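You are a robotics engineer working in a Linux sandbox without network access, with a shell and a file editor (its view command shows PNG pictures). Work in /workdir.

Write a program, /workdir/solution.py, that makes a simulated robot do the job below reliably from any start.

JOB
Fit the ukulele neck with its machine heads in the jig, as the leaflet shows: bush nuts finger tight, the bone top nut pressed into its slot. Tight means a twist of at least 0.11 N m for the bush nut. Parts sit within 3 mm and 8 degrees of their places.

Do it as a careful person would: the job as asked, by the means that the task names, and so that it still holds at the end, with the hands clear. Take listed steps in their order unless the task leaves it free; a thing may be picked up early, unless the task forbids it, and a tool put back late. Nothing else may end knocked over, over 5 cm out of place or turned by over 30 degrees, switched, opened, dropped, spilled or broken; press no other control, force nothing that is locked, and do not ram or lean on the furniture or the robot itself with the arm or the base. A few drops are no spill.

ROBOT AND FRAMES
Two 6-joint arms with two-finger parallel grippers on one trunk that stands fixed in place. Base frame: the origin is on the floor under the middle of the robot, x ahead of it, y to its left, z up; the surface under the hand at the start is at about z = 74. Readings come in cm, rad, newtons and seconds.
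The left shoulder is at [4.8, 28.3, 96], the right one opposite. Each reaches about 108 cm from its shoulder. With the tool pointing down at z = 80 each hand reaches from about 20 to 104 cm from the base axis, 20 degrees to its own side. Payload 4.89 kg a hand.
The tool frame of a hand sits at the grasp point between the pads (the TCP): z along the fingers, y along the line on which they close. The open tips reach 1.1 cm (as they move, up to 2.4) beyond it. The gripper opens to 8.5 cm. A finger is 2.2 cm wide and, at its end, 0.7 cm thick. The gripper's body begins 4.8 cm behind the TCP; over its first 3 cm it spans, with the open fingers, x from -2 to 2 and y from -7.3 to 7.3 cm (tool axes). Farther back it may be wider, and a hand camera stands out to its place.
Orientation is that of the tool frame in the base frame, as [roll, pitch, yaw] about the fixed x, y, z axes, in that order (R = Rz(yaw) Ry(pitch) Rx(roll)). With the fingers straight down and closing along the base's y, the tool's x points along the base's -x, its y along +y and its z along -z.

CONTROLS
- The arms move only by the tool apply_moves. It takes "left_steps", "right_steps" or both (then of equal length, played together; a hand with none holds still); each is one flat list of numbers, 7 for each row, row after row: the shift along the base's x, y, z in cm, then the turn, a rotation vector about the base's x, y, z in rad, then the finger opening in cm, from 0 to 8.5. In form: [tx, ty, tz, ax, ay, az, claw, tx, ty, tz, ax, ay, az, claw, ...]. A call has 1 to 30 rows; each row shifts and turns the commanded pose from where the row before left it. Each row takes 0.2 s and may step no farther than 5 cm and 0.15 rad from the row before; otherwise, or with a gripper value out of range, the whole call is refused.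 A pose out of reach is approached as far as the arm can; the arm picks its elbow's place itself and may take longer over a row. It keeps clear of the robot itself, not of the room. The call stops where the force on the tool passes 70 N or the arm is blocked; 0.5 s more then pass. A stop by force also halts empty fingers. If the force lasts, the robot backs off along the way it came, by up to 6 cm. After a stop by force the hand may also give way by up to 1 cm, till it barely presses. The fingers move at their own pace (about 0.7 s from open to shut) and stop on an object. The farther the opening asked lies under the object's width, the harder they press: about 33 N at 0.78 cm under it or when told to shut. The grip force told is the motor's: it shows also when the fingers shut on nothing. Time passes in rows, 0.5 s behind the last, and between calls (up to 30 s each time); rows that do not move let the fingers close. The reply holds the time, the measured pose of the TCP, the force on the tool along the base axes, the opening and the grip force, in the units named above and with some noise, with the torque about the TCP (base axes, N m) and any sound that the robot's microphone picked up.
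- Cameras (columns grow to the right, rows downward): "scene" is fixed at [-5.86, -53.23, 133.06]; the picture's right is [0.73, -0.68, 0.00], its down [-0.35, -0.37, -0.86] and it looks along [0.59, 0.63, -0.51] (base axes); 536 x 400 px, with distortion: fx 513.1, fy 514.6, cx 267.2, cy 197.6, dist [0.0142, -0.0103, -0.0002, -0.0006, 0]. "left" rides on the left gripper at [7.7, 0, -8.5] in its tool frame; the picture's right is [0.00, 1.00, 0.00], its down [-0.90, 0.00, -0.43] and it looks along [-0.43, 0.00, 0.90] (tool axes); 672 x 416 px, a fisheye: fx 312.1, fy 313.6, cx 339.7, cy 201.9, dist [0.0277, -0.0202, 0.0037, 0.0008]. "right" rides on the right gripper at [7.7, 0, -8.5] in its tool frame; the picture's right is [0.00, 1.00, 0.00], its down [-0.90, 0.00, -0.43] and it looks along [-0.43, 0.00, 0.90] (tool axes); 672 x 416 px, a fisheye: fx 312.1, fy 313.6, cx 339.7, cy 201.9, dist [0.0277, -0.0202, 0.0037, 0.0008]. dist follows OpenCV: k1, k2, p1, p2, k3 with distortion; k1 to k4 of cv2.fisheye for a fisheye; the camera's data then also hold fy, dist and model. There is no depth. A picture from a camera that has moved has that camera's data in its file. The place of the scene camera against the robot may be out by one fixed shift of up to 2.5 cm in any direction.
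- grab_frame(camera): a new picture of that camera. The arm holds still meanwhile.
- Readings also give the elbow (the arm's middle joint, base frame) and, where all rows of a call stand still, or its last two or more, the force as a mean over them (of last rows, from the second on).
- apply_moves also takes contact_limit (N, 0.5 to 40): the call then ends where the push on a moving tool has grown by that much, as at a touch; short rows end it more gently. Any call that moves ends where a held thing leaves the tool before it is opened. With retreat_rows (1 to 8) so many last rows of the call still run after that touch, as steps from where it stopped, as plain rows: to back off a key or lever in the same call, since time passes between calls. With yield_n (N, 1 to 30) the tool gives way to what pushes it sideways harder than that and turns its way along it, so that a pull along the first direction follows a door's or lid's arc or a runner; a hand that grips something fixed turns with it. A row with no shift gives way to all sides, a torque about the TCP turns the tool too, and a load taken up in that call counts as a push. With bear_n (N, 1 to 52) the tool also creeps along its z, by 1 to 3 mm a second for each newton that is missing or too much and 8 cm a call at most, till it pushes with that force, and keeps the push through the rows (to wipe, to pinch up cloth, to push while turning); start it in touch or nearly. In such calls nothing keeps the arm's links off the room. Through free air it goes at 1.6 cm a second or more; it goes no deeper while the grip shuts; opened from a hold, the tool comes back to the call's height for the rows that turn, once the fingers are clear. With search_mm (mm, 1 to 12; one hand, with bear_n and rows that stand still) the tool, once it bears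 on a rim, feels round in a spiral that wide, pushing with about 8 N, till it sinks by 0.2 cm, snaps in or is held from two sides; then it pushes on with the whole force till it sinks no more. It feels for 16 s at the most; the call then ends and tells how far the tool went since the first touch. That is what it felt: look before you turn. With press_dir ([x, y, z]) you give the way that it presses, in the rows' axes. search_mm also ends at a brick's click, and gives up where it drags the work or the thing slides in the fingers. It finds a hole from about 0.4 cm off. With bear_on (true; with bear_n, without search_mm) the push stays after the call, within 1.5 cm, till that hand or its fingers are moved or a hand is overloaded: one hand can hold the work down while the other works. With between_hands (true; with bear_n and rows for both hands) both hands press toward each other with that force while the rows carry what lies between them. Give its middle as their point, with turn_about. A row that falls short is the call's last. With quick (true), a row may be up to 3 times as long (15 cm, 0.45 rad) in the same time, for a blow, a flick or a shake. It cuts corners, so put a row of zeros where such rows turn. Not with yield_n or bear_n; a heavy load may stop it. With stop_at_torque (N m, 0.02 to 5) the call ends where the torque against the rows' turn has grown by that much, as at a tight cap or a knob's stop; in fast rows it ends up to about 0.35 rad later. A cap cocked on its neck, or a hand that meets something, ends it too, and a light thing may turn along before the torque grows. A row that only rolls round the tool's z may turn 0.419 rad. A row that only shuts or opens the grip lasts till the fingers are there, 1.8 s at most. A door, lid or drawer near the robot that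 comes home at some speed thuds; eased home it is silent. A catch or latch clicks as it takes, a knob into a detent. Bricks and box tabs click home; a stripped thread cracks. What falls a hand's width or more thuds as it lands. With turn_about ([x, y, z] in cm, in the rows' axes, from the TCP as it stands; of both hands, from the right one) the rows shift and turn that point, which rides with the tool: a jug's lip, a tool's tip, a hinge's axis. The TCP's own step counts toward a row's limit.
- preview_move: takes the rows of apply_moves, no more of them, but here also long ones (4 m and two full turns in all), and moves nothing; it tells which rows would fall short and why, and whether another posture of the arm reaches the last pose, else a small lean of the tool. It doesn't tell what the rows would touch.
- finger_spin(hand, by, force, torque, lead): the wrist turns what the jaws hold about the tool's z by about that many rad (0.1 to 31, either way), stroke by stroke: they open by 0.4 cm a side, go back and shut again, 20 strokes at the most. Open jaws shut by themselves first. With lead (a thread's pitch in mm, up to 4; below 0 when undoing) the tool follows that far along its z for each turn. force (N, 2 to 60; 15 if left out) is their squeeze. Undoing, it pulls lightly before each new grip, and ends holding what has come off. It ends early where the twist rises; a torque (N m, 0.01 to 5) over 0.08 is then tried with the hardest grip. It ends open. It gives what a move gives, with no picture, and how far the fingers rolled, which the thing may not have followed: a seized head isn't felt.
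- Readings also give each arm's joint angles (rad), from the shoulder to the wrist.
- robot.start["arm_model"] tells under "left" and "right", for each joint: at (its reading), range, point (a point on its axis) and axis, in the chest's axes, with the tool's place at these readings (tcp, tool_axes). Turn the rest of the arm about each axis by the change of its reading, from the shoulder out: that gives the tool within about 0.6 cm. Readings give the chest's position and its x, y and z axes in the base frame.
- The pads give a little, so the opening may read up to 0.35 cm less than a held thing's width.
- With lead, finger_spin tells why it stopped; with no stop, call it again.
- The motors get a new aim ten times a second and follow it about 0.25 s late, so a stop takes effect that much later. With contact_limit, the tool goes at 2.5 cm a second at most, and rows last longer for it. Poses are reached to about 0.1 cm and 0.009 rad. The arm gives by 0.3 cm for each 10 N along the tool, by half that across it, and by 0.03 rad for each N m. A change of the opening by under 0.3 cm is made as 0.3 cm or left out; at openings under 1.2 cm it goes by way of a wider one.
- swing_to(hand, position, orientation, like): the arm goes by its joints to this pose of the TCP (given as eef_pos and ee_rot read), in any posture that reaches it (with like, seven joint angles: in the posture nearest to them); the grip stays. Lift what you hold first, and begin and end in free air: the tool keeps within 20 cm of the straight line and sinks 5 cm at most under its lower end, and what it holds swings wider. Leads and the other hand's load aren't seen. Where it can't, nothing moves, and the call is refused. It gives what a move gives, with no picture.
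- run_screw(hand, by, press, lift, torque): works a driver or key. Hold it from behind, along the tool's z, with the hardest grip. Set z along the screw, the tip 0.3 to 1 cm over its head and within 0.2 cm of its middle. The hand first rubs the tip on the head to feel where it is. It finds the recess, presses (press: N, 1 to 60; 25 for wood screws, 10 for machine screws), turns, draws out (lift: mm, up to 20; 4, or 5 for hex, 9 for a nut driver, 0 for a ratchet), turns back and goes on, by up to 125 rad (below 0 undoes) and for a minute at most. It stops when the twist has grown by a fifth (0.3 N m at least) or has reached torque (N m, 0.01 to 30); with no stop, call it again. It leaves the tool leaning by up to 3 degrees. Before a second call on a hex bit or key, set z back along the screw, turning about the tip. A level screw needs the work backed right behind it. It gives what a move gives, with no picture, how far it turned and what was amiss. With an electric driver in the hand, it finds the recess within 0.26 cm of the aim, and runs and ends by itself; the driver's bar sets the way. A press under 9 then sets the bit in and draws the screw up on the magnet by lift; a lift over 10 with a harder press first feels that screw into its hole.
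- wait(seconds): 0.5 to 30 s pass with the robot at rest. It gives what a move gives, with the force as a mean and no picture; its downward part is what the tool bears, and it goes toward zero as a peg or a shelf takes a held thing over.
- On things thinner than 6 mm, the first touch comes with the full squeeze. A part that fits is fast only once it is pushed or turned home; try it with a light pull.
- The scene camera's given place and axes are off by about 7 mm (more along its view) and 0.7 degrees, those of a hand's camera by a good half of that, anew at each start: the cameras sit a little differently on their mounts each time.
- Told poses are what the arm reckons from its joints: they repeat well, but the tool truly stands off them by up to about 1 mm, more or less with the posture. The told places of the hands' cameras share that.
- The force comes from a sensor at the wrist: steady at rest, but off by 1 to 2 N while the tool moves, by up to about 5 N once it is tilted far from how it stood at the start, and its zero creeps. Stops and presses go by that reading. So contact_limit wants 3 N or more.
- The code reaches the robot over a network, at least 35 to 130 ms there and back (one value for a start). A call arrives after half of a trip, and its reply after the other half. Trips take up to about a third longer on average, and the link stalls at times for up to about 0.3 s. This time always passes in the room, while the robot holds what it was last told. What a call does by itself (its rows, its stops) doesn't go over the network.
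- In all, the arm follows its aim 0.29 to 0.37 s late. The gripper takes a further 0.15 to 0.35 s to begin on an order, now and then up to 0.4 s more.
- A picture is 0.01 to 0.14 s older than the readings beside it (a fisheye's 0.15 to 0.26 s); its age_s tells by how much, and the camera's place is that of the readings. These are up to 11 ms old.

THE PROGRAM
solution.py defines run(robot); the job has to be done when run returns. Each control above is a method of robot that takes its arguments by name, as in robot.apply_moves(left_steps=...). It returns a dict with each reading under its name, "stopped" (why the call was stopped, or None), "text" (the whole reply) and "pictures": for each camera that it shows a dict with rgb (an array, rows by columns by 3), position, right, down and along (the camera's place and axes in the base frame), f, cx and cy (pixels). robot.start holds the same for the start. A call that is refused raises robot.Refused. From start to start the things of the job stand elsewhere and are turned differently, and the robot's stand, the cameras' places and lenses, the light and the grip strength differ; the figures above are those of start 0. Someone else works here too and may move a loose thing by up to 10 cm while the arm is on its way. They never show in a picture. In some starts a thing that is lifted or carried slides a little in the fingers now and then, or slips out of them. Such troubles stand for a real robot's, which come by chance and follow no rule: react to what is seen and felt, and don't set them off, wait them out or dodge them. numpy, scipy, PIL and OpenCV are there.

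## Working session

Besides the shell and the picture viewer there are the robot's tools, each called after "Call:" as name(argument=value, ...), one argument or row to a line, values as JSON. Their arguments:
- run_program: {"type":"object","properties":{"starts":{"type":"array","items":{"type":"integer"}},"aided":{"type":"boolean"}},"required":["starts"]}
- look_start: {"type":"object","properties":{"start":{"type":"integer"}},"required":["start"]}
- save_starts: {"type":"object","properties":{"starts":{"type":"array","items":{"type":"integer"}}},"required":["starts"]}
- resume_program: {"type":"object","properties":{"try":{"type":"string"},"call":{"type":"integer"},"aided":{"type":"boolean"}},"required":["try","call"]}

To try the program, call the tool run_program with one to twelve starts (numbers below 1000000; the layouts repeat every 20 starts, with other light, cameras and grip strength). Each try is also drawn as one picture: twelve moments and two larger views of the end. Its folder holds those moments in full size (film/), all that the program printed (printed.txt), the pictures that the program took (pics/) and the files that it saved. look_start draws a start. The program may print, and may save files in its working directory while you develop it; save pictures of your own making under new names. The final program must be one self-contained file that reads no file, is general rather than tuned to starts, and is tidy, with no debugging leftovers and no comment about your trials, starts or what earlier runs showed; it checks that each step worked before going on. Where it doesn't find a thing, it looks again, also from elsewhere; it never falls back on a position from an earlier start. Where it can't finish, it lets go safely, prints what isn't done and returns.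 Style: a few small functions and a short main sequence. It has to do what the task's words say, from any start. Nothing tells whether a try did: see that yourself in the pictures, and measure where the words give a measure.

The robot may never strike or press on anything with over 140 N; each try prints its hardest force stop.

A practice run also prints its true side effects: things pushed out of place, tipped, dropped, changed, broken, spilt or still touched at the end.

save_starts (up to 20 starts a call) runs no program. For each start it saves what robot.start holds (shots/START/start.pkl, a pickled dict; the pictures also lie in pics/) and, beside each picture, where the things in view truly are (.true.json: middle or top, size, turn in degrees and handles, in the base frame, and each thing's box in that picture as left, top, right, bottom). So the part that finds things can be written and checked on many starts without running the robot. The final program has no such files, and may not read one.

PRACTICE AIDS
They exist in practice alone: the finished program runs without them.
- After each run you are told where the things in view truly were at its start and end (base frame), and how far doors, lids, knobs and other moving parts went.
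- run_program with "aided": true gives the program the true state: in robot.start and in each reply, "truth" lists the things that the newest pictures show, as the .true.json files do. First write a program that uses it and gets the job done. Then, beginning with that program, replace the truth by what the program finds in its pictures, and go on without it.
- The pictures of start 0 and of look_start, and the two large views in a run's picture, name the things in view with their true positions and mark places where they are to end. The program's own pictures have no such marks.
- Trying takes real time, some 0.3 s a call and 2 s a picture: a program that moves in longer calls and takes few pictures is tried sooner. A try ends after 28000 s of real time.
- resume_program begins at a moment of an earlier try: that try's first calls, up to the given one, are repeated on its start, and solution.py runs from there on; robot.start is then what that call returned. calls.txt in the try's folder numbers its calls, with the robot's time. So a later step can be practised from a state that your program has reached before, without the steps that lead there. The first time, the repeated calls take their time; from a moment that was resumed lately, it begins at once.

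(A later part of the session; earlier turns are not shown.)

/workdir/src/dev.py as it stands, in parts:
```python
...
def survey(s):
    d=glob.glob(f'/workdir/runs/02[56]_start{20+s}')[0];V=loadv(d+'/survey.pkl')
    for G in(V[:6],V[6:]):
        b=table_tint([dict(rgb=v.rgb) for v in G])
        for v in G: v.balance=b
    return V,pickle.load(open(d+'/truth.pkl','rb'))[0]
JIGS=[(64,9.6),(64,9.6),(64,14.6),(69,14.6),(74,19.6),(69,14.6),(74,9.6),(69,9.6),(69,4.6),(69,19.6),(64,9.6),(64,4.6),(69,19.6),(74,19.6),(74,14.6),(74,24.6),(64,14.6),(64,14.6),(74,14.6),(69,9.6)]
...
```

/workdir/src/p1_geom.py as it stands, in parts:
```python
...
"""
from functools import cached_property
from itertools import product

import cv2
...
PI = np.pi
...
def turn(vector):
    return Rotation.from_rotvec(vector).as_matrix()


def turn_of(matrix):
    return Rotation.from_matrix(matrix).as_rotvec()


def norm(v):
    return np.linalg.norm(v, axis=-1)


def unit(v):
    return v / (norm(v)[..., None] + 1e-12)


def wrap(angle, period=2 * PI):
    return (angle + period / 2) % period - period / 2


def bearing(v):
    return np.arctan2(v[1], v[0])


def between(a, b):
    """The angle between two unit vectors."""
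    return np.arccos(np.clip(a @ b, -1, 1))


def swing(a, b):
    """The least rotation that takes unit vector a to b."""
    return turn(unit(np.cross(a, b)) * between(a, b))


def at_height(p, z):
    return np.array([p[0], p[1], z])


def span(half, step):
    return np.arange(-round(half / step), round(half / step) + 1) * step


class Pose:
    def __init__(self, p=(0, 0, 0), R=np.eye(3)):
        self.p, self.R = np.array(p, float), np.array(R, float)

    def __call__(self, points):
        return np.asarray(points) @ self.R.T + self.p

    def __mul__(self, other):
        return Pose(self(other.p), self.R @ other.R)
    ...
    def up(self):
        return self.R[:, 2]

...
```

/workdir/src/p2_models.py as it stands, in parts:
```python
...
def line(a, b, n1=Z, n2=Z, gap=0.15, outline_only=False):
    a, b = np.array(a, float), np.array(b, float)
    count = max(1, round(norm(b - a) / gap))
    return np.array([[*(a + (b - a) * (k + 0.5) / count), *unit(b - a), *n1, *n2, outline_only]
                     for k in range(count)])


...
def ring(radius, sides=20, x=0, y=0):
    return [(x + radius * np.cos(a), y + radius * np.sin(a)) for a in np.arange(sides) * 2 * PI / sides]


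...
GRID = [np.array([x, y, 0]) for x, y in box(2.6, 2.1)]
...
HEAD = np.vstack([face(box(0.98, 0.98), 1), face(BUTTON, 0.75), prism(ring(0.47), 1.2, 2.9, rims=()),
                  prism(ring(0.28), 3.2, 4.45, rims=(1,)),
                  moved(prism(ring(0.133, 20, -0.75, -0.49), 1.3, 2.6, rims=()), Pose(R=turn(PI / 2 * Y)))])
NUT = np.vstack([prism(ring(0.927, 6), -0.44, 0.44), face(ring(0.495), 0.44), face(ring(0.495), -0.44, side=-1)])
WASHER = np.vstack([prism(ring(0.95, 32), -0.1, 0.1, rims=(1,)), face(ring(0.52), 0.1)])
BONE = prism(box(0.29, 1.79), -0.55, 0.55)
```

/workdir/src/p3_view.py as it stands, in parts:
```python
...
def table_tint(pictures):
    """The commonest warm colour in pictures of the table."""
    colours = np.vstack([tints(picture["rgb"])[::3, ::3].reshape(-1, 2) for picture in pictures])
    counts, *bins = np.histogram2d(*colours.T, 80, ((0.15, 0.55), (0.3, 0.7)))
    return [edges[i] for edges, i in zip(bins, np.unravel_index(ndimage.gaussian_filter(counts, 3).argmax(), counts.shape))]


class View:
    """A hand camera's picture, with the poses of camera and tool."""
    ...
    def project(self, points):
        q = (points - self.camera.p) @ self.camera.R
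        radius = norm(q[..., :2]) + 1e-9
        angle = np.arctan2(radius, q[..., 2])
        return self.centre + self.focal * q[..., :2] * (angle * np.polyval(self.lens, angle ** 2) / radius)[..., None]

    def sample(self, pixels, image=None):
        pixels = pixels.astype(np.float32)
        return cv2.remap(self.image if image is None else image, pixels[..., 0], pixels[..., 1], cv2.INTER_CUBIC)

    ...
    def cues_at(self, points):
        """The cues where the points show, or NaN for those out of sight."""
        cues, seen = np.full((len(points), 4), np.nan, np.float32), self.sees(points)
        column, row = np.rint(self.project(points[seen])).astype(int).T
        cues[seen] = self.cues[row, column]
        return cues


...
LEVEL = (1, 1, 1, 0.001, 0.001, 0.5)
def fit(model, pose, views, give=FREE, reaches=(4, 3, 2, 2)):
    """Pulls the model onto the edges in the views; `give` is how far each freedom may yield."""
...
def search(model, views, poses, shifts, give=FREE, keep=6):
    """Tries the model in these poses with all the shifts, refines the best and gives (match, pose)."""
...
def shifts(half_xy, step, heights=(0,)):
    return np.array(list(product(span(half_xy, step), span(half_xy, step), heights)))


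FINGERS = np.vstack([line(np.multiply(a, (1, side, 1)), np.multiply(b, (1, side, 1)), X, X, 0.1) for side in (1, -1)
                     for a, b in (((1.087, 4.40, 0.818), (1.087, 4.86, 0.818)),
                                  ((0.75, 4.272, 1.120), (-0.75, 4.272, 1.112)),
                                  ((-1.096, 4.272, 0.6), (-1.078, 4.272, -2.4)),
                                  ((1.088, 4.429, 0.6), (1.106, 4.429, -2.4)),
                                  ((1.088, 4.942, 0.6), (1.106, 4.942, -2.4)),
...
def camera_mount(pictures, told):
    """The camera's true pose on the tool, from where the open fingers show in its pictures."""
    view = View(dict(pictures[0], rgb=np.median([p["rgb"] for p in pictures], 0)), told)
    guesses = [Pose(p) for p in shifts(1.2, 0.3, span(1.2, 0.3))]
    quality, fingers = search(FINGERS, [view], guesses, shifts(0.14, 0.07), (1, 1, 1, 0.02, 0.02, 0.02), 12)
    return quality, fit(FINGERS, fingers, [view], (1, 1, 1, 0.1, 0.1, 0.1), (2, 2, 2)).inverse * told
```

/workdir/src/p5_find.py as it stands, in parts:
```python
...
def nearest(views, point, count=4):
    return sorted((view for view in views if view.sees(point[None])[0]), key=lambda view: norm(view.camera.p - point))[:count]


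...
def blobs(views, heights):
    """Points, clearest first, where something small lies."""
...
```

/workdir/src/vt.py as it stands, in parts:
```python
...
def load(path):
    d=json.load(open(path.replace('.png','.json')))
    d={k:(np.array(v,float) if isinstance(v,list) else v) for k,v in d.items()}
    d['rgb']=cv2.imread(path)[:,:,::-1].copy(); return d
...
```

View /workdir/v/a.png

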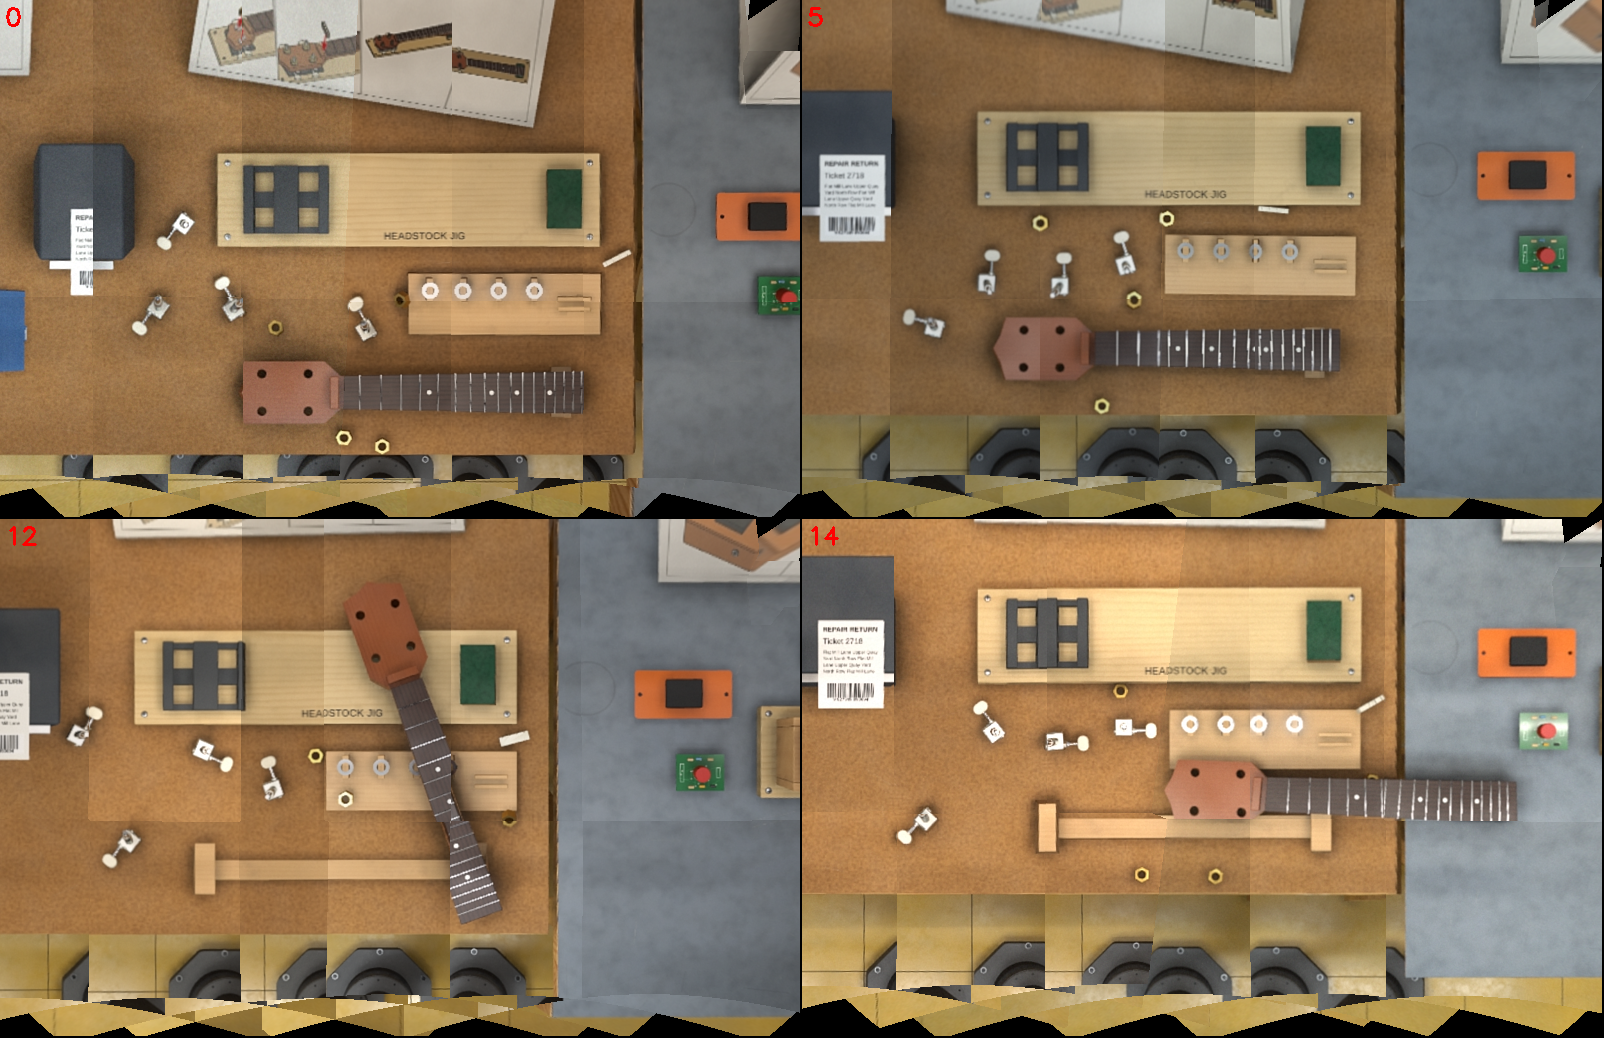

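```bash
cd /workdir; python3 -c "
import pickle
d=pickle.load(open('shots/0/start.pkl','rb'))
print(d.keys())
for k,v in d['arm_model']['left'].items(): print(k,v)
"; cat runs/*/printed.txt | grep -o "stop .*" | cut -c1-170 | sed 's/[0-9.]\+/#/g' | sort | uniq -c | sort -rn | head -20; cat runs/024_start20/printed.txt | cut -c1-400 | head -30; head -5 runs/024_start20/calls.txt; cat runs/020_start20/printed.txt | cut -c1-300 | head -20
```

```text
dict_keys(['stopped', 'text', 'time', 'left_eef_pos', 'left_ee_rot', 'left_ft_force', 'left_torque', 'left_grip_width', 'left_gripper_force', 'left_joint angles', 'left_elbow', 'right_eef_pos', 'right_ee_rot', 'right_ft_force', 'right_torque', 'right_grip_width', 'right_gripper_force', 'right_joint angles', 'right_elbow', 'chest position', 'chest axes', 'pictures', 'arm_model'])
at [0.08849, 0.28414, 0.0, 1.63502, 1.91899, 1.5708, 0.08814]
range [[-2.96706, 2.96706], [-1.65806, 1.95477], [0.0, 0.0], [0.03491, 2.86234], [-1.15192, 4.76475], [-2.96706, 2.96706], [-3.05433, 3.05433]]
point [[6.0, 42.0, 0.0], [4.78, 28.25, 0.0], [4.78, 28.25, 0.0], [17.81, 40.25, 40.8], [54.51, 37.0, 27.42], [53.39, 24.35, 27.42], [63.35, 23.46, 17.42]]
axis [[0.0, 0.0, -1.0], [0.0883, 0.9961, 0.0], [0.0, 0.0, 0.0], [0.0883, 0.9961, 0.0], [-0.0883, -0.9961, 0.0], [0.9961, -0.0883, -0.0002], [0.0002, 0.0, 1.0]]
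slides [False, False, False, False, False, False, False]
tcp [63.34, 23.46, 3.21]
tool_axes [[-1.0, 0.0003, 0.0002], [0.0003, 1.0, 0.0], [-0.0002, 0.0, -1.0]]
     18 stop None
      4 stop stopped in row # (left hand): the force on the tool changed by as much as was asked; the commanded pose now lies on the row's line, as far along as the tool got
      3 stop the twist at the wrist rose to the torque asked for
      1 stop stopped in row # (right hand): the force on the tool changed by as much as was asked; the commanded pose now lies on the row's line, as far along as the tool got
      1 stop stopped in row # (left hand): the held thing left the tool; the commanded pose is now the measured one
neck <[-0.01 -0.05  2.47] yaw 1.0 tilt 1.3> 0.5424642774295543
bone 0.7179454435106698 <[ 57.   -29.97  74.55] yaw 26.8 tilt 0.0>
1.8063546170212552 -0.645268807151806
  in hand 0.02000000000000023 0.56 <[-0.05  0.    2.54] yaw -90.0 tilt 180.0> <[-0.07 -0.    2.54] yaw -90.0 tilt 177.3> 0.534862604494604
  feel 0.18999999999982498 <[ 6.28 -0.    0.96] yaw -0.1 tilt 0.1> [-0.2, -0.4, 1.1]
   truth bone [([64.0, 3.3, 78.7], 91.0, 2)]
    ['time: 975.5', "right joints allow a turn about the tool's z of: [2.443, -3.491]"] None
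    right t 975.5 <[63.97  3.39 81.17] yaw -179.0 tilt 178.6> w 0.56 F [-1.6, -1.4, 8.1] T [0.04, 0.0, 0.01] stop None
<[6.25 0.06 0.93] yaw -0.1 tilt 0.1>
   truth bone [([64.1, 3.4, 78.7], 91.0, 2)]
   truth neck [([64.2, -5.1, 77.5], -89.0, 0)]
    ['time: 977.9', "right joints allow a turn about the tool's z of: [2.443, -3.491]", 'heard: snap'] None
    right t 977.9 <[63.99  3.37 81.11] yaw -179.0 tilt 179.0> w 0.56 F [-3.2, -2.2, 14.4] T [-0.09, 0.23, 0.0] stop None
<[6.27 0.06 0.87] yaw -0.1 tilt 0.3>
   truth bone [([64.1, 3.4, 78.6], 91.0, 1)]
   truth neck [([64.2, -5.1, 77.5], -89.0, 0)]
    ['time: 980.3', "right joints allow a turn about the tool's z of: [2.443, -3.491]"] None
    right t 980.3 <[63.99  3.38 81.09] yaw -179.0 tilt 179.1> w 0.56 F [-6.0, -4.0, 26.4] T [-0.2, 0.41, -0.01] stop None
<[6.27 0.05 0.85] yaw -0.1 tilt 0.5>
   truth bone [([64.1, 3.4, 78.6], 91.0, 1)]
   truth neck [([64.2, -5.1, 77.5], -89.0, 0)]
neck <[-0.01 -0.07  2.47] yaw 1.1 tilt 1.3> 0.5110930762156584
<[6.34 0.04 0.83] yaw -0.1 tilt 6.3> 0.6543816739118061
   truth bone [([64.1, 3.4, 78.6], 91.0, 0)]
1 2.4 s apply_moves
2 3.7 s apply_moves
3 6.7 s apply_moves
4 8.2 s apply_moves
5 8.2 s grab_frame
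0.6533667465431984 <[ 0.01  0.01 -0.  ] yaw -0.0 tilt 0.4> [<[-0.06  0.12  0.17] yaw -0.6 tilt 0.9>, <[-0.    0.    0.01] yaw -0.1 tilt 0.5>]
   truth neck [([64.0, -5.2, 81.3], -90.0, 0)]
<[-0.   -0.01  0.09] yaw -0.0 tilt 0.2>
<[-0.02 -0.06  0.09] yaw -0.0 tilt 0.2>
0.46999999999990116 <[-0.03  0.02  2.53] yaw -0.0 tilt 0.1>
    right t 286.9 <[63.98 -4.84 79.65] yaw -89.9 tilt 179.8> w 3.91 F [-0.1, 0.0, -1.9] T [0.0, -0.04, 0.01] stop stopped in row 10 (right hand): the force on the tool changed by as much as was asked; the commanded pose now lies on the row's line, as far along as the tool got
<[-0.08 -0.14  2.68] yaw 0.6 tilt 1.4>
   truth neck [([64.0, -5.1, 77.6], -90.0, 0)]
   truth machine [([67.5, 12.1, 77.5], -89.0, 0), ([60.5, 7.2, 77.5], 91.0, 0), ([67.5, 6.9, 77.5], -90.0, 0), ([60.4, 12.4, 77.5], 90.0, 0)]
```

```bash
cd /workdir/src; cp -r /workdir/src /workdir/src_old
python3 - <<'E'
s=open('p1_geom.py').read()
s=s.replace("from functools import cached_property\nfrom itertools import product\n","from collections import namedtuple\nfrom functools import cached_property, partial\nfrom itertools import chain, product\n")
s=s.replace('''def swing(a, b):
    """The least rotation that takes unit vector a to b."""
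    return turn(unit(np.cross(a, b)) * between(a, b))
''','''def righted(R):
    """The axes R, turned the shortest way until their z points up."""
    return turn(unit(np.cross(R[:, 2], Z)) * between(R[:, 2], Z)) @ R
''')
s=s.replace('''class Pose:''','''def circle(count):
    return np.arange(count) * 2 * PI / count


class Pose:''')
open('p1_geom.py','w').write(s)
s=open('p2_models.py').read()
s=s.replace("for a in np.arange(sides) * 2 * PI / sides]","for a in circle(sides)]")
open('p2_models.py','w').write(s)
E
cat > p4_hand.py <<'E'
# ---------------------------------------------------------------- the hands

OPEN = 8.5
TABLE = 74.0
HOVER = 84.0
REACH = 85.5
WRIST = 2.85
STILL = np.zeros(6)


class Setback(Exception):
    """Something went wrong that a fresh look and another try may mend."""


def pointing(yaw, pitch=0):
    """The tool's axes with the fingers down and, at yaw 0, the camera on the robot's side; pitch raises the camera."""
    return turn(yaw * Z) @ turn((PI + pitch) * Y)


class Hand:
    def __init__(self, robot, side):
        self.robot, self.side, self.claw = robot, side, OPEN
        self.base = at_height(robot.start["arm_model"][side]["point"][0], 0)
        self.note(robot.start)
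        self.first = robot.start["pictures"][side]
        axes = Rotation.from_matrix(np.transpose([self.first[axis] for axis in ("right", "down", "along")]))
        self.mount = self.pose.inverse * Pose(self.first["position"], axes.as_matrix())
        self.balance = self.held = None

    def note(self, reply):
        self.reply, self.parked = reply, False
        self.pose = Pose(reply[f"{self.side}_eef_pos"], Rotation.from_euler("xyz", reply[f"{self.side}_ee_rot"]).as_matrix())
        self.width = reply[f"{self.side}_grip_width"]

    def distance(self, point):
        return norm((point - self.base)[..., :2])

    def heading(self, point):
        return bearing(point - self.base)

    def wrist(self, pose):
        """The last joint's turn from its middle at a tool pose."""
        return wrap(bearing(pose.R[:, 1]) - PI / 2 - self.heading(pose.p))

    def rows(self, rows, **options):
        for i in range(0, len(rows), 30):
            steps = [float(v) for row in rows[i:i + 30] for v in (*row, self.claw)]
            self.note(self.robot.apply_moves(**{f"{self.side}_steps": steps}, **options))
            if self.reply["stopped"]:
                if not options:
                    raise Setback(self.reply["stopped"])
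                return

    def go(self, target, step=4.5, swing=0.145, rest=0, **options):
        """Moves straight to the target, turning the way round that the wrist allows."""
        first, last = (self.heading(pose.p) + self.wrist(pose) for pose in (self.pose, target))
        start = turn(-first * Z) @ self.pose.R
        lean = turn_of(turn(-last * Z) @ target.R @ start.T)
        count = int(max(norm(target.p - self.pose.p) / step, (abs(last - first) + norm(lean)) / swing)) + 1
        axes = [turn((first + (last - first) * k) * Z) @ turn(lean * k) @ start for k in np.linspace(0, 1, count + 1)]
        rows = [np.r_[(target.p - self.pose.p) / count, turn_of(b @ a.T)] for a, b in zip(axes, axes[1:])]
        self.rows(rows + [STILL] * rest, **options)

    def settle(self, target, within=0.04):
        """Moves to the target and corrects until the tool stands over it closely."""
        self.go(target, 1, rest=2)
        for _ in range(8):
            askew = norm(turn_of(target.R @ self.pose.R.T)) > 0.011
            if norm((target.p - self.pose.p)[:2]) < within and not askew:
                break
            self.go(Pose(self.pose.p + 0.7 * (target.p - self.pose.p), target.R if askew else self.pose.R), rest=1)

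    def rise(self, height):
        if self.pose.p[2] < height - 0.5:
            self.go(Pose(at_height(self.pose.p, height), self.pose.R), 1.5)

    def travel(self, target):
        """Goes up to the target's height, if it is below that, and then across."""
        self.rise(target.p[2])
        self.go(target, rest=2)

    def feel(self, shift, step=0.15, limit=3):
        """Moves gently by the shift and tells how much of it a touch has cut off."""
        target = self.pose + shift
        self.go(target, step, contact_limit=limit)
        return (target.p - self.pose.p) @ unit(shift)

    def grip(self, claw):
        self.claw = claw
        self.rows([STILL] * 2)

    def let_go(self, gap=1.2):
        """Opens a little and draws back along the fingers."""
        self.held = None
        self.grip(min(self.width + gap, OPEN))
        self.go(self.pose + -3.5 * self.pose.up, 0.7)
        self.rise(HOVER)
        self.claw = OPEN

    def park(self):
        if not self.parked:
            self.travel(Pose((45, 1.2 * self.base[1], 98), pointing(0)))
        self.parked = True

    def picture(self):
        return self.robot.grab_frame(camera=self.side)["pictures"][self.side]

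    def look_from(self, poses):
        """Views from these tool poses; the first ones also serve to calibrate the camera."""
        pictures, tools = [], []
        for pose in poses:
            self.travel(pose)
            pictures.append(self.picture())
            tools.append(self.pose)
        if self.balance is None:
            self.mount, self.balance = camera_mount(pictures + [self.first], self.mount), table_tint(pictures)
        return [View(picture, tool * self.mount, tool, self.width, self.balance) for picture, tool in zip(pictures, tools)]

    def hover(self, point, height=HOVER):
        """Three views from all round a point."""
        turns = np.sign(self.wrist(self.pose) + 1e-9) * np.array([2.1, 0, -2.1])
        return self.look_from([Pose(at_height(point, height), pointing(self.heading(point) + yaw)) for yaw in turns])

    def look_inside(self):
        """A view in the tool's frame."""
        return View(self.picture(), self.mount, Pose(), self.width)


E
python3 - <<'E'
s=open('/workdir/src/p3_view.py').read()
s=s.replace("    quality, fingers = search(FINGERS","    _, fingers = search(FINGERS").replace("    return quality, fit(FINGERS","    return fit(FINGERS")
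open('/workdir/src/p3_view.py','w').write(s)
E
cat > p6_parts.py <<'E'
# ---------------------------------------------------------------- the small parts

def spins(count, alike=1):
    return [turn(angle / alike * Z) for angle in circle(count)]


def leanings(step, most):
    """Rotations that lean the z axis all ways, up to an angle."""
    return [turn(angle * at_height(axis, 0)) for angle in np.arange(step, most + 1e-6, step)
            for axis in ring(1, round(2 * PI * np.sin(angle) / step))]


def products(*turns):
    return [np.linalg.multi_dot(factors) for factors in product(*turns)]


# A grip: the tool's axes at the part's held point, its width, how far the fingertips should and must
# pass that point, a cost, and whether the part can be fitted in it.
Grip = namedtuple("Grip", "pose width depth shallowest cost fits")
# A kind of part: its edge model and the match that counts as seen; the rotations in which it is sought;
# its grips; the turns and flips that leave it alike; the tilt from which it falls back upright; its seats
# on jig or neck, and how far above these it may come to rest.
Kind = namedtuple("Kind", "name model least upright fallen grips turns flips steady seats slack")
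ONE_WAY, BOTH_WAYS = [np.eye(3)], [np.eye(3), turn(PI * X)]

HEADS = Kind("machine head", HEAD, 0.45, spins(60), products(spins(36), [turn(1.85 * X), turn(-1.85 * X), turn(-1.85 * Y)]),
             [Grip(Pose(2.5 * Z, pointing(PI + a)), 0.95, 1.2, 0.15, 0.1 * a * a, abs(a) < 1.6) for a in wrap(circle(24))],
             ONE_WAY, ONE_WAY, 0.35, [Pose(p, turn(np.sign(p[1]) * PI / 2 * Z)) for p in GRID], 0.22)
WASHERS = Kind("washer", WASHER, 0.55, ONE_WAY, leanings(0.25, 1.3),
               [Grip(Pose(R=pointing(a)), 1.8, 0.22, 0, 0.5 * np.sin(a) ** 2, True) for a in circle(24)],
               spins(12), BOTH_WAYS, 1.0, [Pose(p + 0.1 * Z) for p in GRID], 0.32)
NUTS = Kind("bush nut", NUT, 0.55, spins(6, 6), products(leanings(PI / 10, PI / 2), spins(3, 6)),
            [Grip(Pose(R=pointing(a)), 1.65, 0.3, -0.15, 0.4 * abs(np.sin(3 * a)), True) for a in circle(24)],
            spins(12), BOTH_WAYS, 0.7, [Pose(p + 0.64 * Z) for p in GRID], 0.85)
BONES = Kind("bone nut", BONE, 0.55, spins(30, 2),
             products(spins(24, 2), [turn(a * X) for a in span(0.4, 0.2)], [np.eye(3), turn(PI / 2 * Y)]),
             [Grip(Pose(R=pointing(a + PI / 2)), 0.58, -0.15, -0.33, 0, True) for a in circle(2)]
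             + [Grip(Pose(R=pointing(a)), 3.55, 0.4, -0.05, 0, False) for a in circle(2)]
             + [Grip(Pose(R=turn(b * Y) @ pointing(a + PI / 2)), 1.1, 0.2, -0.05, 1, False)
                for a in circle(2) for b in (PI / 2, -PI / 2)],
             spins(2), ONE_WAY, 0.35, [Pose((6.27, 0, 0.85))], 0.22)


def locate(kind, views, place, turns, radius=1.2):
    """The best match of such a part about a place, and its pose."""
    around = shifts(radius, 0.15, span(0.9, 0.3))
    quality, pose = search(kind.model, views, [Pose(place, R) for R in turns], around[around[:, 2] + place[2] > TABLE - 0.3])
    pose = max((pose * Pose(R=flip) for flip in kind.flips), key=lambda flipped: flipped.up[2])
    if pose.tilt < 0.1:
        pose = fit(kind.model, Pose(pose.p, righted(pose.R)), views, LEVEL, (2, 2))
    return quality, pose


E
cat > t7.py <<'E'
exec(open('dev.py').read())
NAMES={'machine head':'machine','washer':'washer','bush nut':'bush nut','bone nut':'bone'}
def tpos(t):
    c=np.array(t['centre'])
    if 'machine' in t['name']: c=at_height(c,74)-turn(np.radians(t['yaw']+90)*Z)@(1.5,-.2,0)
    return c
for s in map(int,sys.argv[1:]):
    V,T=survey(s);t0=time.time();B=blobs(V,TABLE+np.array([.4,1,1.6]));B=B[B[:,0]<JIGS[s][0]+12][:60];print('layout',s,'blobs',round(time.time()-t0,1))
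    for K in(HEADS,WASHERS,NUTS,BONES):
        tr=[tpos(t) for t in T if NAMES[K.name] in t['name']];t0=time.time();hit=[0]*len(tr);false=[]
        for i,b in enumerate(B):
            q,P=locate(K,nearest(V,b),b,K.upright);d=[norm(P.p-c) for c in tr];k=np.argmin(d)
            if d[k]<.6: hit[k]=max(hit[k],q)
            else: false.append((round(q,2),i,P.p.round(1).tolist()))
        print('  ',K.name,np.round(hit,2),sorted(false)[::-1][:2],round(time.time()-t0,1),flush=True)
E
(python3 t7.py 0 5 > /tmp/a.txt &  python3 t7.py 12 14 > /tmp/b.txt; wait); cat /tmp/a.txt /tmp/b.txt
```

```text
layout 0 blobs 2.1
   machine head [0.74 0.81 0.77 0.78] [(np.float64(0.39), 58, [61.9, 34.8, 74.8]), (np.float64(0.38), 36, [59.7, -58.5, 73.6])] 16.6
   washer [0.78 0.77 0.75 0.79] [(np.float64(0.67), 6, [35.5, 2.8, 74.7]), (np.float64(0.65), 7, [34.4, -1.8, 74.7])] 0.7
   bush nut [0.71 0.76 0.75 0.66] [(np.float64(0.54), 12, [53.4, -20.1, 75.5]), (np.float64(0.52), 11, [53.4, -7.4, 75.6])] 4.6
   bone nut [0.73] [(np.float64(0.59), 49, [73.6, -18.2, 74.4]), (np.float64(0.59), 34, [51.4, -57.5, 74.6])] 8.1
layout 5 blobs 1.9
   machine head [0.69 0.71 0.74 0.74] [(np.float64(0.44), 54, [47.7, -16.1, 73.6]), (np.float64(0.44), 40, [73.6, 55.0, 76.8])] 16.0
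   washer [0.77 0.74 0.77 0.81] [(np.float64(0.71), 32, [62.2, -61.6, 73.6]), (np.float64(0.67), 6, [52.0, 4.2, 74.8])] 0.7
   bush nut [0.7  0.67 0.75 0.7 ] [(np.float64(0.5), 22, [57.9, -10.4, 75.4]), (np.float64(0.5), 21, [58.0, -14.5, 75.4])] 4.5
   bone nut [0.85] [(np.float64(0.62), 54, [47.1, -16.6, 74.1]), (np.float64(0.61), 20, [72.1, -58.9, 74.8])] 7.7
layout 12 blobs 2.2
   machine head [0.68 0.74 0.75 0.74] [(np.float64(0.5), 7, [62.2, -63.7, 74.3]), (np.float64(0.41), 41, [62.3, -54.8, 73.8])] 16.3
   washer [0.69 0.75 0.44 0.  ] [(np.float64(0.61), 49, [62.3, -55.2, 74.5]), (np.float64(0.61), 20, [54.5, 2.5, 75.6])] 0.7
   bush nut [0.69 0.72 0.   0.65] [(np.float64(0.47), 49, [62.4, -54.8, 74.4]), (np.float64(0.47), 47, [62.4, -54.7, 74.4])] 4.5
   bone nut [0.54] [(np.float64(0.62), 19, [70.5, -54.9, 75.5]), (np.float64(0.59), 51, [65.9, -13.4, 76.1])] 8.0
layout 14 blobs 2.0
   machine head [0.76 0.77 0.8  0.76] [(np.float64(0.45), 47, [68.5, -61.3, 73.3]), (np.float64(0.45), 33, [63.2, -60.3, 74.0])] 16.0
   washer [0.66 0.61 0.67 0.65] [(np.float64(0.68), 5, [67.4, 5.8, 74.7]), (np.float64(0.66), 42, [64.2, -60.6, 75.2])] 0.7
   bush nut [0.76 0.71 0.73 0.  ] [(np.float64(0.51), 28, [62.6, -45.0, 75.8]), (np.float64(0.51), 13, [76.5, -59.2, 74.6])] 4.4
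   bone nut [0.76] [(np.float64(0.62), 13, [77.2, -59.1, 74.7]), (np.float64(0.6), 31, [61.4, -52.5, 74.6])] 7.6
```

```bash
cd /workdir/src; cat > t8.py <<'E'
exec(open('dev.py').read())
NAMES={'machine head':'machine','washer':'washer','bush nut':'bush nut','bone nut':'bone'}
out=[]
for s in map(int,sys.argv[2:]):
    V,T=survey(s);B=blobs(V,TABLE+np.array([.4,1,1.6]));B=B[(B[:,0]<JIGS[s][0]+12)&(B[:,1]>JIGS[s][1]-46)][:50]
    for K in(WASHERS,NUTS,BONES):
        tr=[np.array(t['centre']) for t in T if NAMES[K.name] in t['name']]
        for i,b in enumerate(B):
            W=nearest(V,b);q,P=locate(K,W,b,K.upright);d=min([norm(P.p-c) for c in tr]+[9])
            if q<.45: continue
            m=K.model[:,:3];m=m[norm(m)>.75]*.76
            c=np.nanmedian(np.vstack([v.cues_at(P(m)) for v in W]),0)
            L=np.median([np.median(v.sample(v.project(P(m))[None])[0,:,0]) for v in W])
            out.append((K.name,s,d<.6,q,*c[:2],L,*P.p))
pickle.dump(out,open(sys.argv[1],'wb'))
E
(python3 t8.py /tmp/a.pkl 0 1 2 3 4 5 6 7 8 9 &  python3 t8.py /tmp/b.pkl 10 11 12 13 14 15 16 17 18 19; wait)
cat > t9.py <<'E'
import pickle,numpy as np,cv2
O=pickle.load(open('/tmp/a.pkl','rb'))+pickle.load(open('/tmp/b.pkl','rb'))
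ims=[]
for n in('washer','bush nut','bone nut'):
    im=np.full((500,500,3),255,np.uint8)
    for a in np.arange(-.8,.81,.2):
        k=int(250+a*300);cv2.line(im,(k,0),(k,500),(220,)*3);cv2.line(im,(0,k),(500,k),(220,)*3);cv2.putText(im,'%.1f'%a,(k,495),0,.35,0);cv2.putText(im,'%.1f'%a,(0,k),0,.35,0)
    for o in O:
        if o[0]==n and np.isfinite(o[4]): cv2.circle(im,(int(250+o[4]*300),int(250+o[5]*300)),int(1+max(0,o[3]-.5)*20),(0,160,0) if o[2] else (0,0,255),1)
    ims.append(im)
cv2.imwrite('/workdir/v/a.png',np.hstack(ims))
E
python3 t9.py
```

```text
(no output)
```

View /workdir/v/a.png

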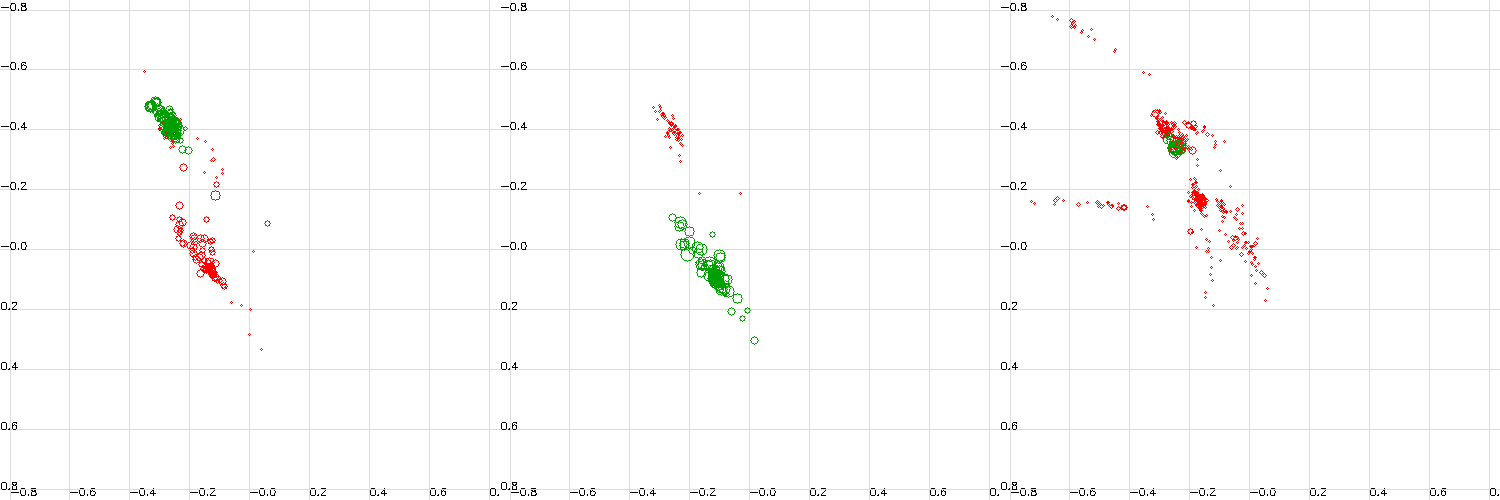

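```bash
cd /workdir/src; cat > t9.py <<'E'
exec(open('dev.py').read())
O=pickle.load(open('/tmp/a.pkl','rb'))+pickle.load(open('/tmp/b.pkl','rb'))
for o in O:
    if o[0]=='bone nut' and (o[2] or o[3]>.52 and norm(np.array(o[4:6])-(-.24,-.34))<.13): print(o[1],o[2],np.round(o[3:7],2),np.round(np.array(o[7:])-(*JIGS[o[1]],74),1))
E
python3 t9.py | awk '!s[$1 $2 $(NF-2)]++' | head -70
```

```text
0 True [ 0.73 -0.25 -0.35 66.99] [ -6.9 -39.5   0.5]
0 True [ 0.7  -0.25 -0.35 68.21] [ -7.  -39.5   0.5]
0 False [ 0.59 -0.28 -0.4  65.31] [  9.6 -27.8   0.4]
1 True [ 0.73 -0.25 -0.34 56.38] [-22.7 -37.4   0.4]
2 True [ 0.71 -0.23 -0.36 69.6 ] [-20.1 -40.2   0.4]
2 False [ 0.66 -0.19 -0.33 68.69] [-20.2 -40.    1.5]
2 False [ 0.55 -0.26 -0.38 71.84] [ 8.3 -2.5  1.2]
2 False [ 0.56 -0.25 -0.38 77.72] [ 8.7 -3.4  0.7]
2 False [ 0.53 -0.26 -0.4  71.09] [7.5 8.4 0.3]
3 True [ 0.56 -0.25 -0.34 79.34] [-29.  -11.4   0.8]
3 False [ 0.58 -0.18 -0.41 33.64] [-23.3 -32.5   2.3]
4 False [ 0.57 -0.26 -0.42 34.33] [-3.8  3.1  1.7]
4 True [ 0.78 -0.27 -0.37 76.72] [ -7.  -41.5   0.6]
5 False [ 0.58 -0.29 -0.4  28.46] [-3.7  3.2  1.5]
5 True [ 0.83 -0.25 -0.34 73.41] [ -6.1 -27.1   0.6]
5 False [ 0.55 -0.27 -0.38 68.26] [ 11.4 -27.5   0.4]
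5 False [ 0.58 -0.19 -0.41 31.68] [-23.7 -33.4   1.9]
5 False [ 0.53 -0.19 -0.41 31.08] [-22.3 -33.2   1.1]
5 False [ 0.62 -0.2  -0.42 34.34] [-21.9 -31.2   0.1]
6 False [ 0.54 -0.29 -0.39 26.28] [-3.6 -3.2  1.4]
6 False [ 0.55 -0.29 -0.4  25.32] [-4.   1.8  2.6]
6 True [ 0.75 -0.25 -0.34 68.22] [-17.7 -28.1   0.5]
7 False [ 0.56 -0.28 -0.4  34.14] [-3.7  3.2  1.8]
7 False [ 0.54 -0.27 -0.41 35.28] [-3.6 -3.1  1.7]
7 True [ 0.79 -0.24 -0.35 87.1 ] [-16.3 -25.7   1.2]
7 False [ 0.55 -0.14 -0.39 40.41] [-24.9 -34.    2.9]
7 False [ 0.57 -0.27 -0.4  74.69] [11.3 -1.5  0.5]
8 True [ 0.63 -0.26 -0.35 74.86] [-16.4 -39.2   0.4]
8 False [ 0.55 -0.22 -0.42 36.24] [-21.5 -31.5   1.3]
9 False [ 0.55 -0.3  -0.39 31.49] [-3.7  3.1  1.9]
9 True [ 0.73 -0.26 -0.36 72.46] [-15.9 -33.5   1.3]
9 False [ 0.52 -0.31 -0.44 28.58] [-3.5  2.6  0.7]
9 False [ 0.57 -0.28 -0.4  64.73] [ 10.9 -21.1   0.6]
10 True [ 0.7  -0.27 -0.38 90.23] [-16.3 -16.    0.6]
10 False [ 0.55 -0.27 -0.4  76.96] [10.3  6.1 -0. ]
11 True [ 0.73 -0.26 -0.34 81.6 ] [-14.4 -35.3   1.3]
12 False [ 0.53 -0.28 -0.42 31.27] [-3.7  3.1  1.8]
12 True [ 0.54 -0.27 -0.38 90.7 ] [ -7.3 -37.3   0.3]
13 False [ 0.54 -0.22 -0.38 78.17] [-14.7  -2.7   0.5]
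13 False [ 0.57 -0.28 -0.42 38.72] [-3.7  3.2  1.4]
13 False [ 0.58 -0.26 -0.41 39.94] [-3.8 -3.2  1.7]
13 True [ 0.76 -0.23 -0.35 79.65] [ -8.3 -34.    1.1]
13 False [ 0.55 -0.25 -0.41 39.85] [-3.9 -2.2  2.3]
13 False [ 0.55 -0.27 -0.41 39.35] [-4.   2.4  2.4]
14 False [ 0.53 -0.26 -0.38 61.14] [-22.2  15.6   1.4]
14 False [ 0.52 -0.24 -0.4  82.32] [-11.6 -10.    0.5]
14 False [ 0.56 -0.26 -0.39 37.11] [-3.8 -3.3  2. ]
14 True [ 0.76 -0.23 -0.34 81.38] [ -8.2 -38.7   1.1]
15 False [ 0.59 -0.29 -0.38 24.89] [-3.7 -3.2  1.4]
15 False [ 0.58 -0.31 -0.39 25.49] [-3.5 -2.6  0.6]
15 False [ 0.56 -0.3  -0.42 85.52] [-6.6 30.9 -1. ]
15 False [ 0.53 -0.3  -0.41 23.39] [-3.8  1.8  1.8]
15 True [ 0.82 -0.25 -0.33 81.8 ] [ -9.8 -39.7   0.6]
16 True [ 0.75 -0.25 -0.36 80.55] [-15.3 -33.6   1.3]
16 False [ 0.54 -0.27 -0.41 35.96] [-3.7  3.3  1.7]
17 True [ 0.5  -0.27 -0.37 93.59] [-13.4 -39.2   0.1]
18 False [ 0.53 -0.28 -0.38 26.82] [-3.6  3.2  1.4]
18 True [ 0.66 -0.25 -0.35 70.85] [-21.5 -39.2   0.5]
18 False [ 0.53 -0.18 -0.4  32.33] [-22.9 -35.4   2. ]
18 False [ 0.6  -0.27 -0.39 60.2 ] [  8.5 -24.9   0.5]
19 False [ 0.57 -0.29 -0.4  35.99] [-3.7 -3.2  1.8]
19 True [ 0.76 -0.24 -0.35 83.53] [-15.2 -17.6   1.3]
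19 False [ 0.55 -0.28 -0.4  79.5 ] [11.1  4.4  0.6]
19 False [ 0.55 -0.28 -0.4  78.64] [10.8  3.2  1.4]
19 False [ 0.61 -0.19 -0.42 35.72] [-23.2 -30.2   2.3]
```

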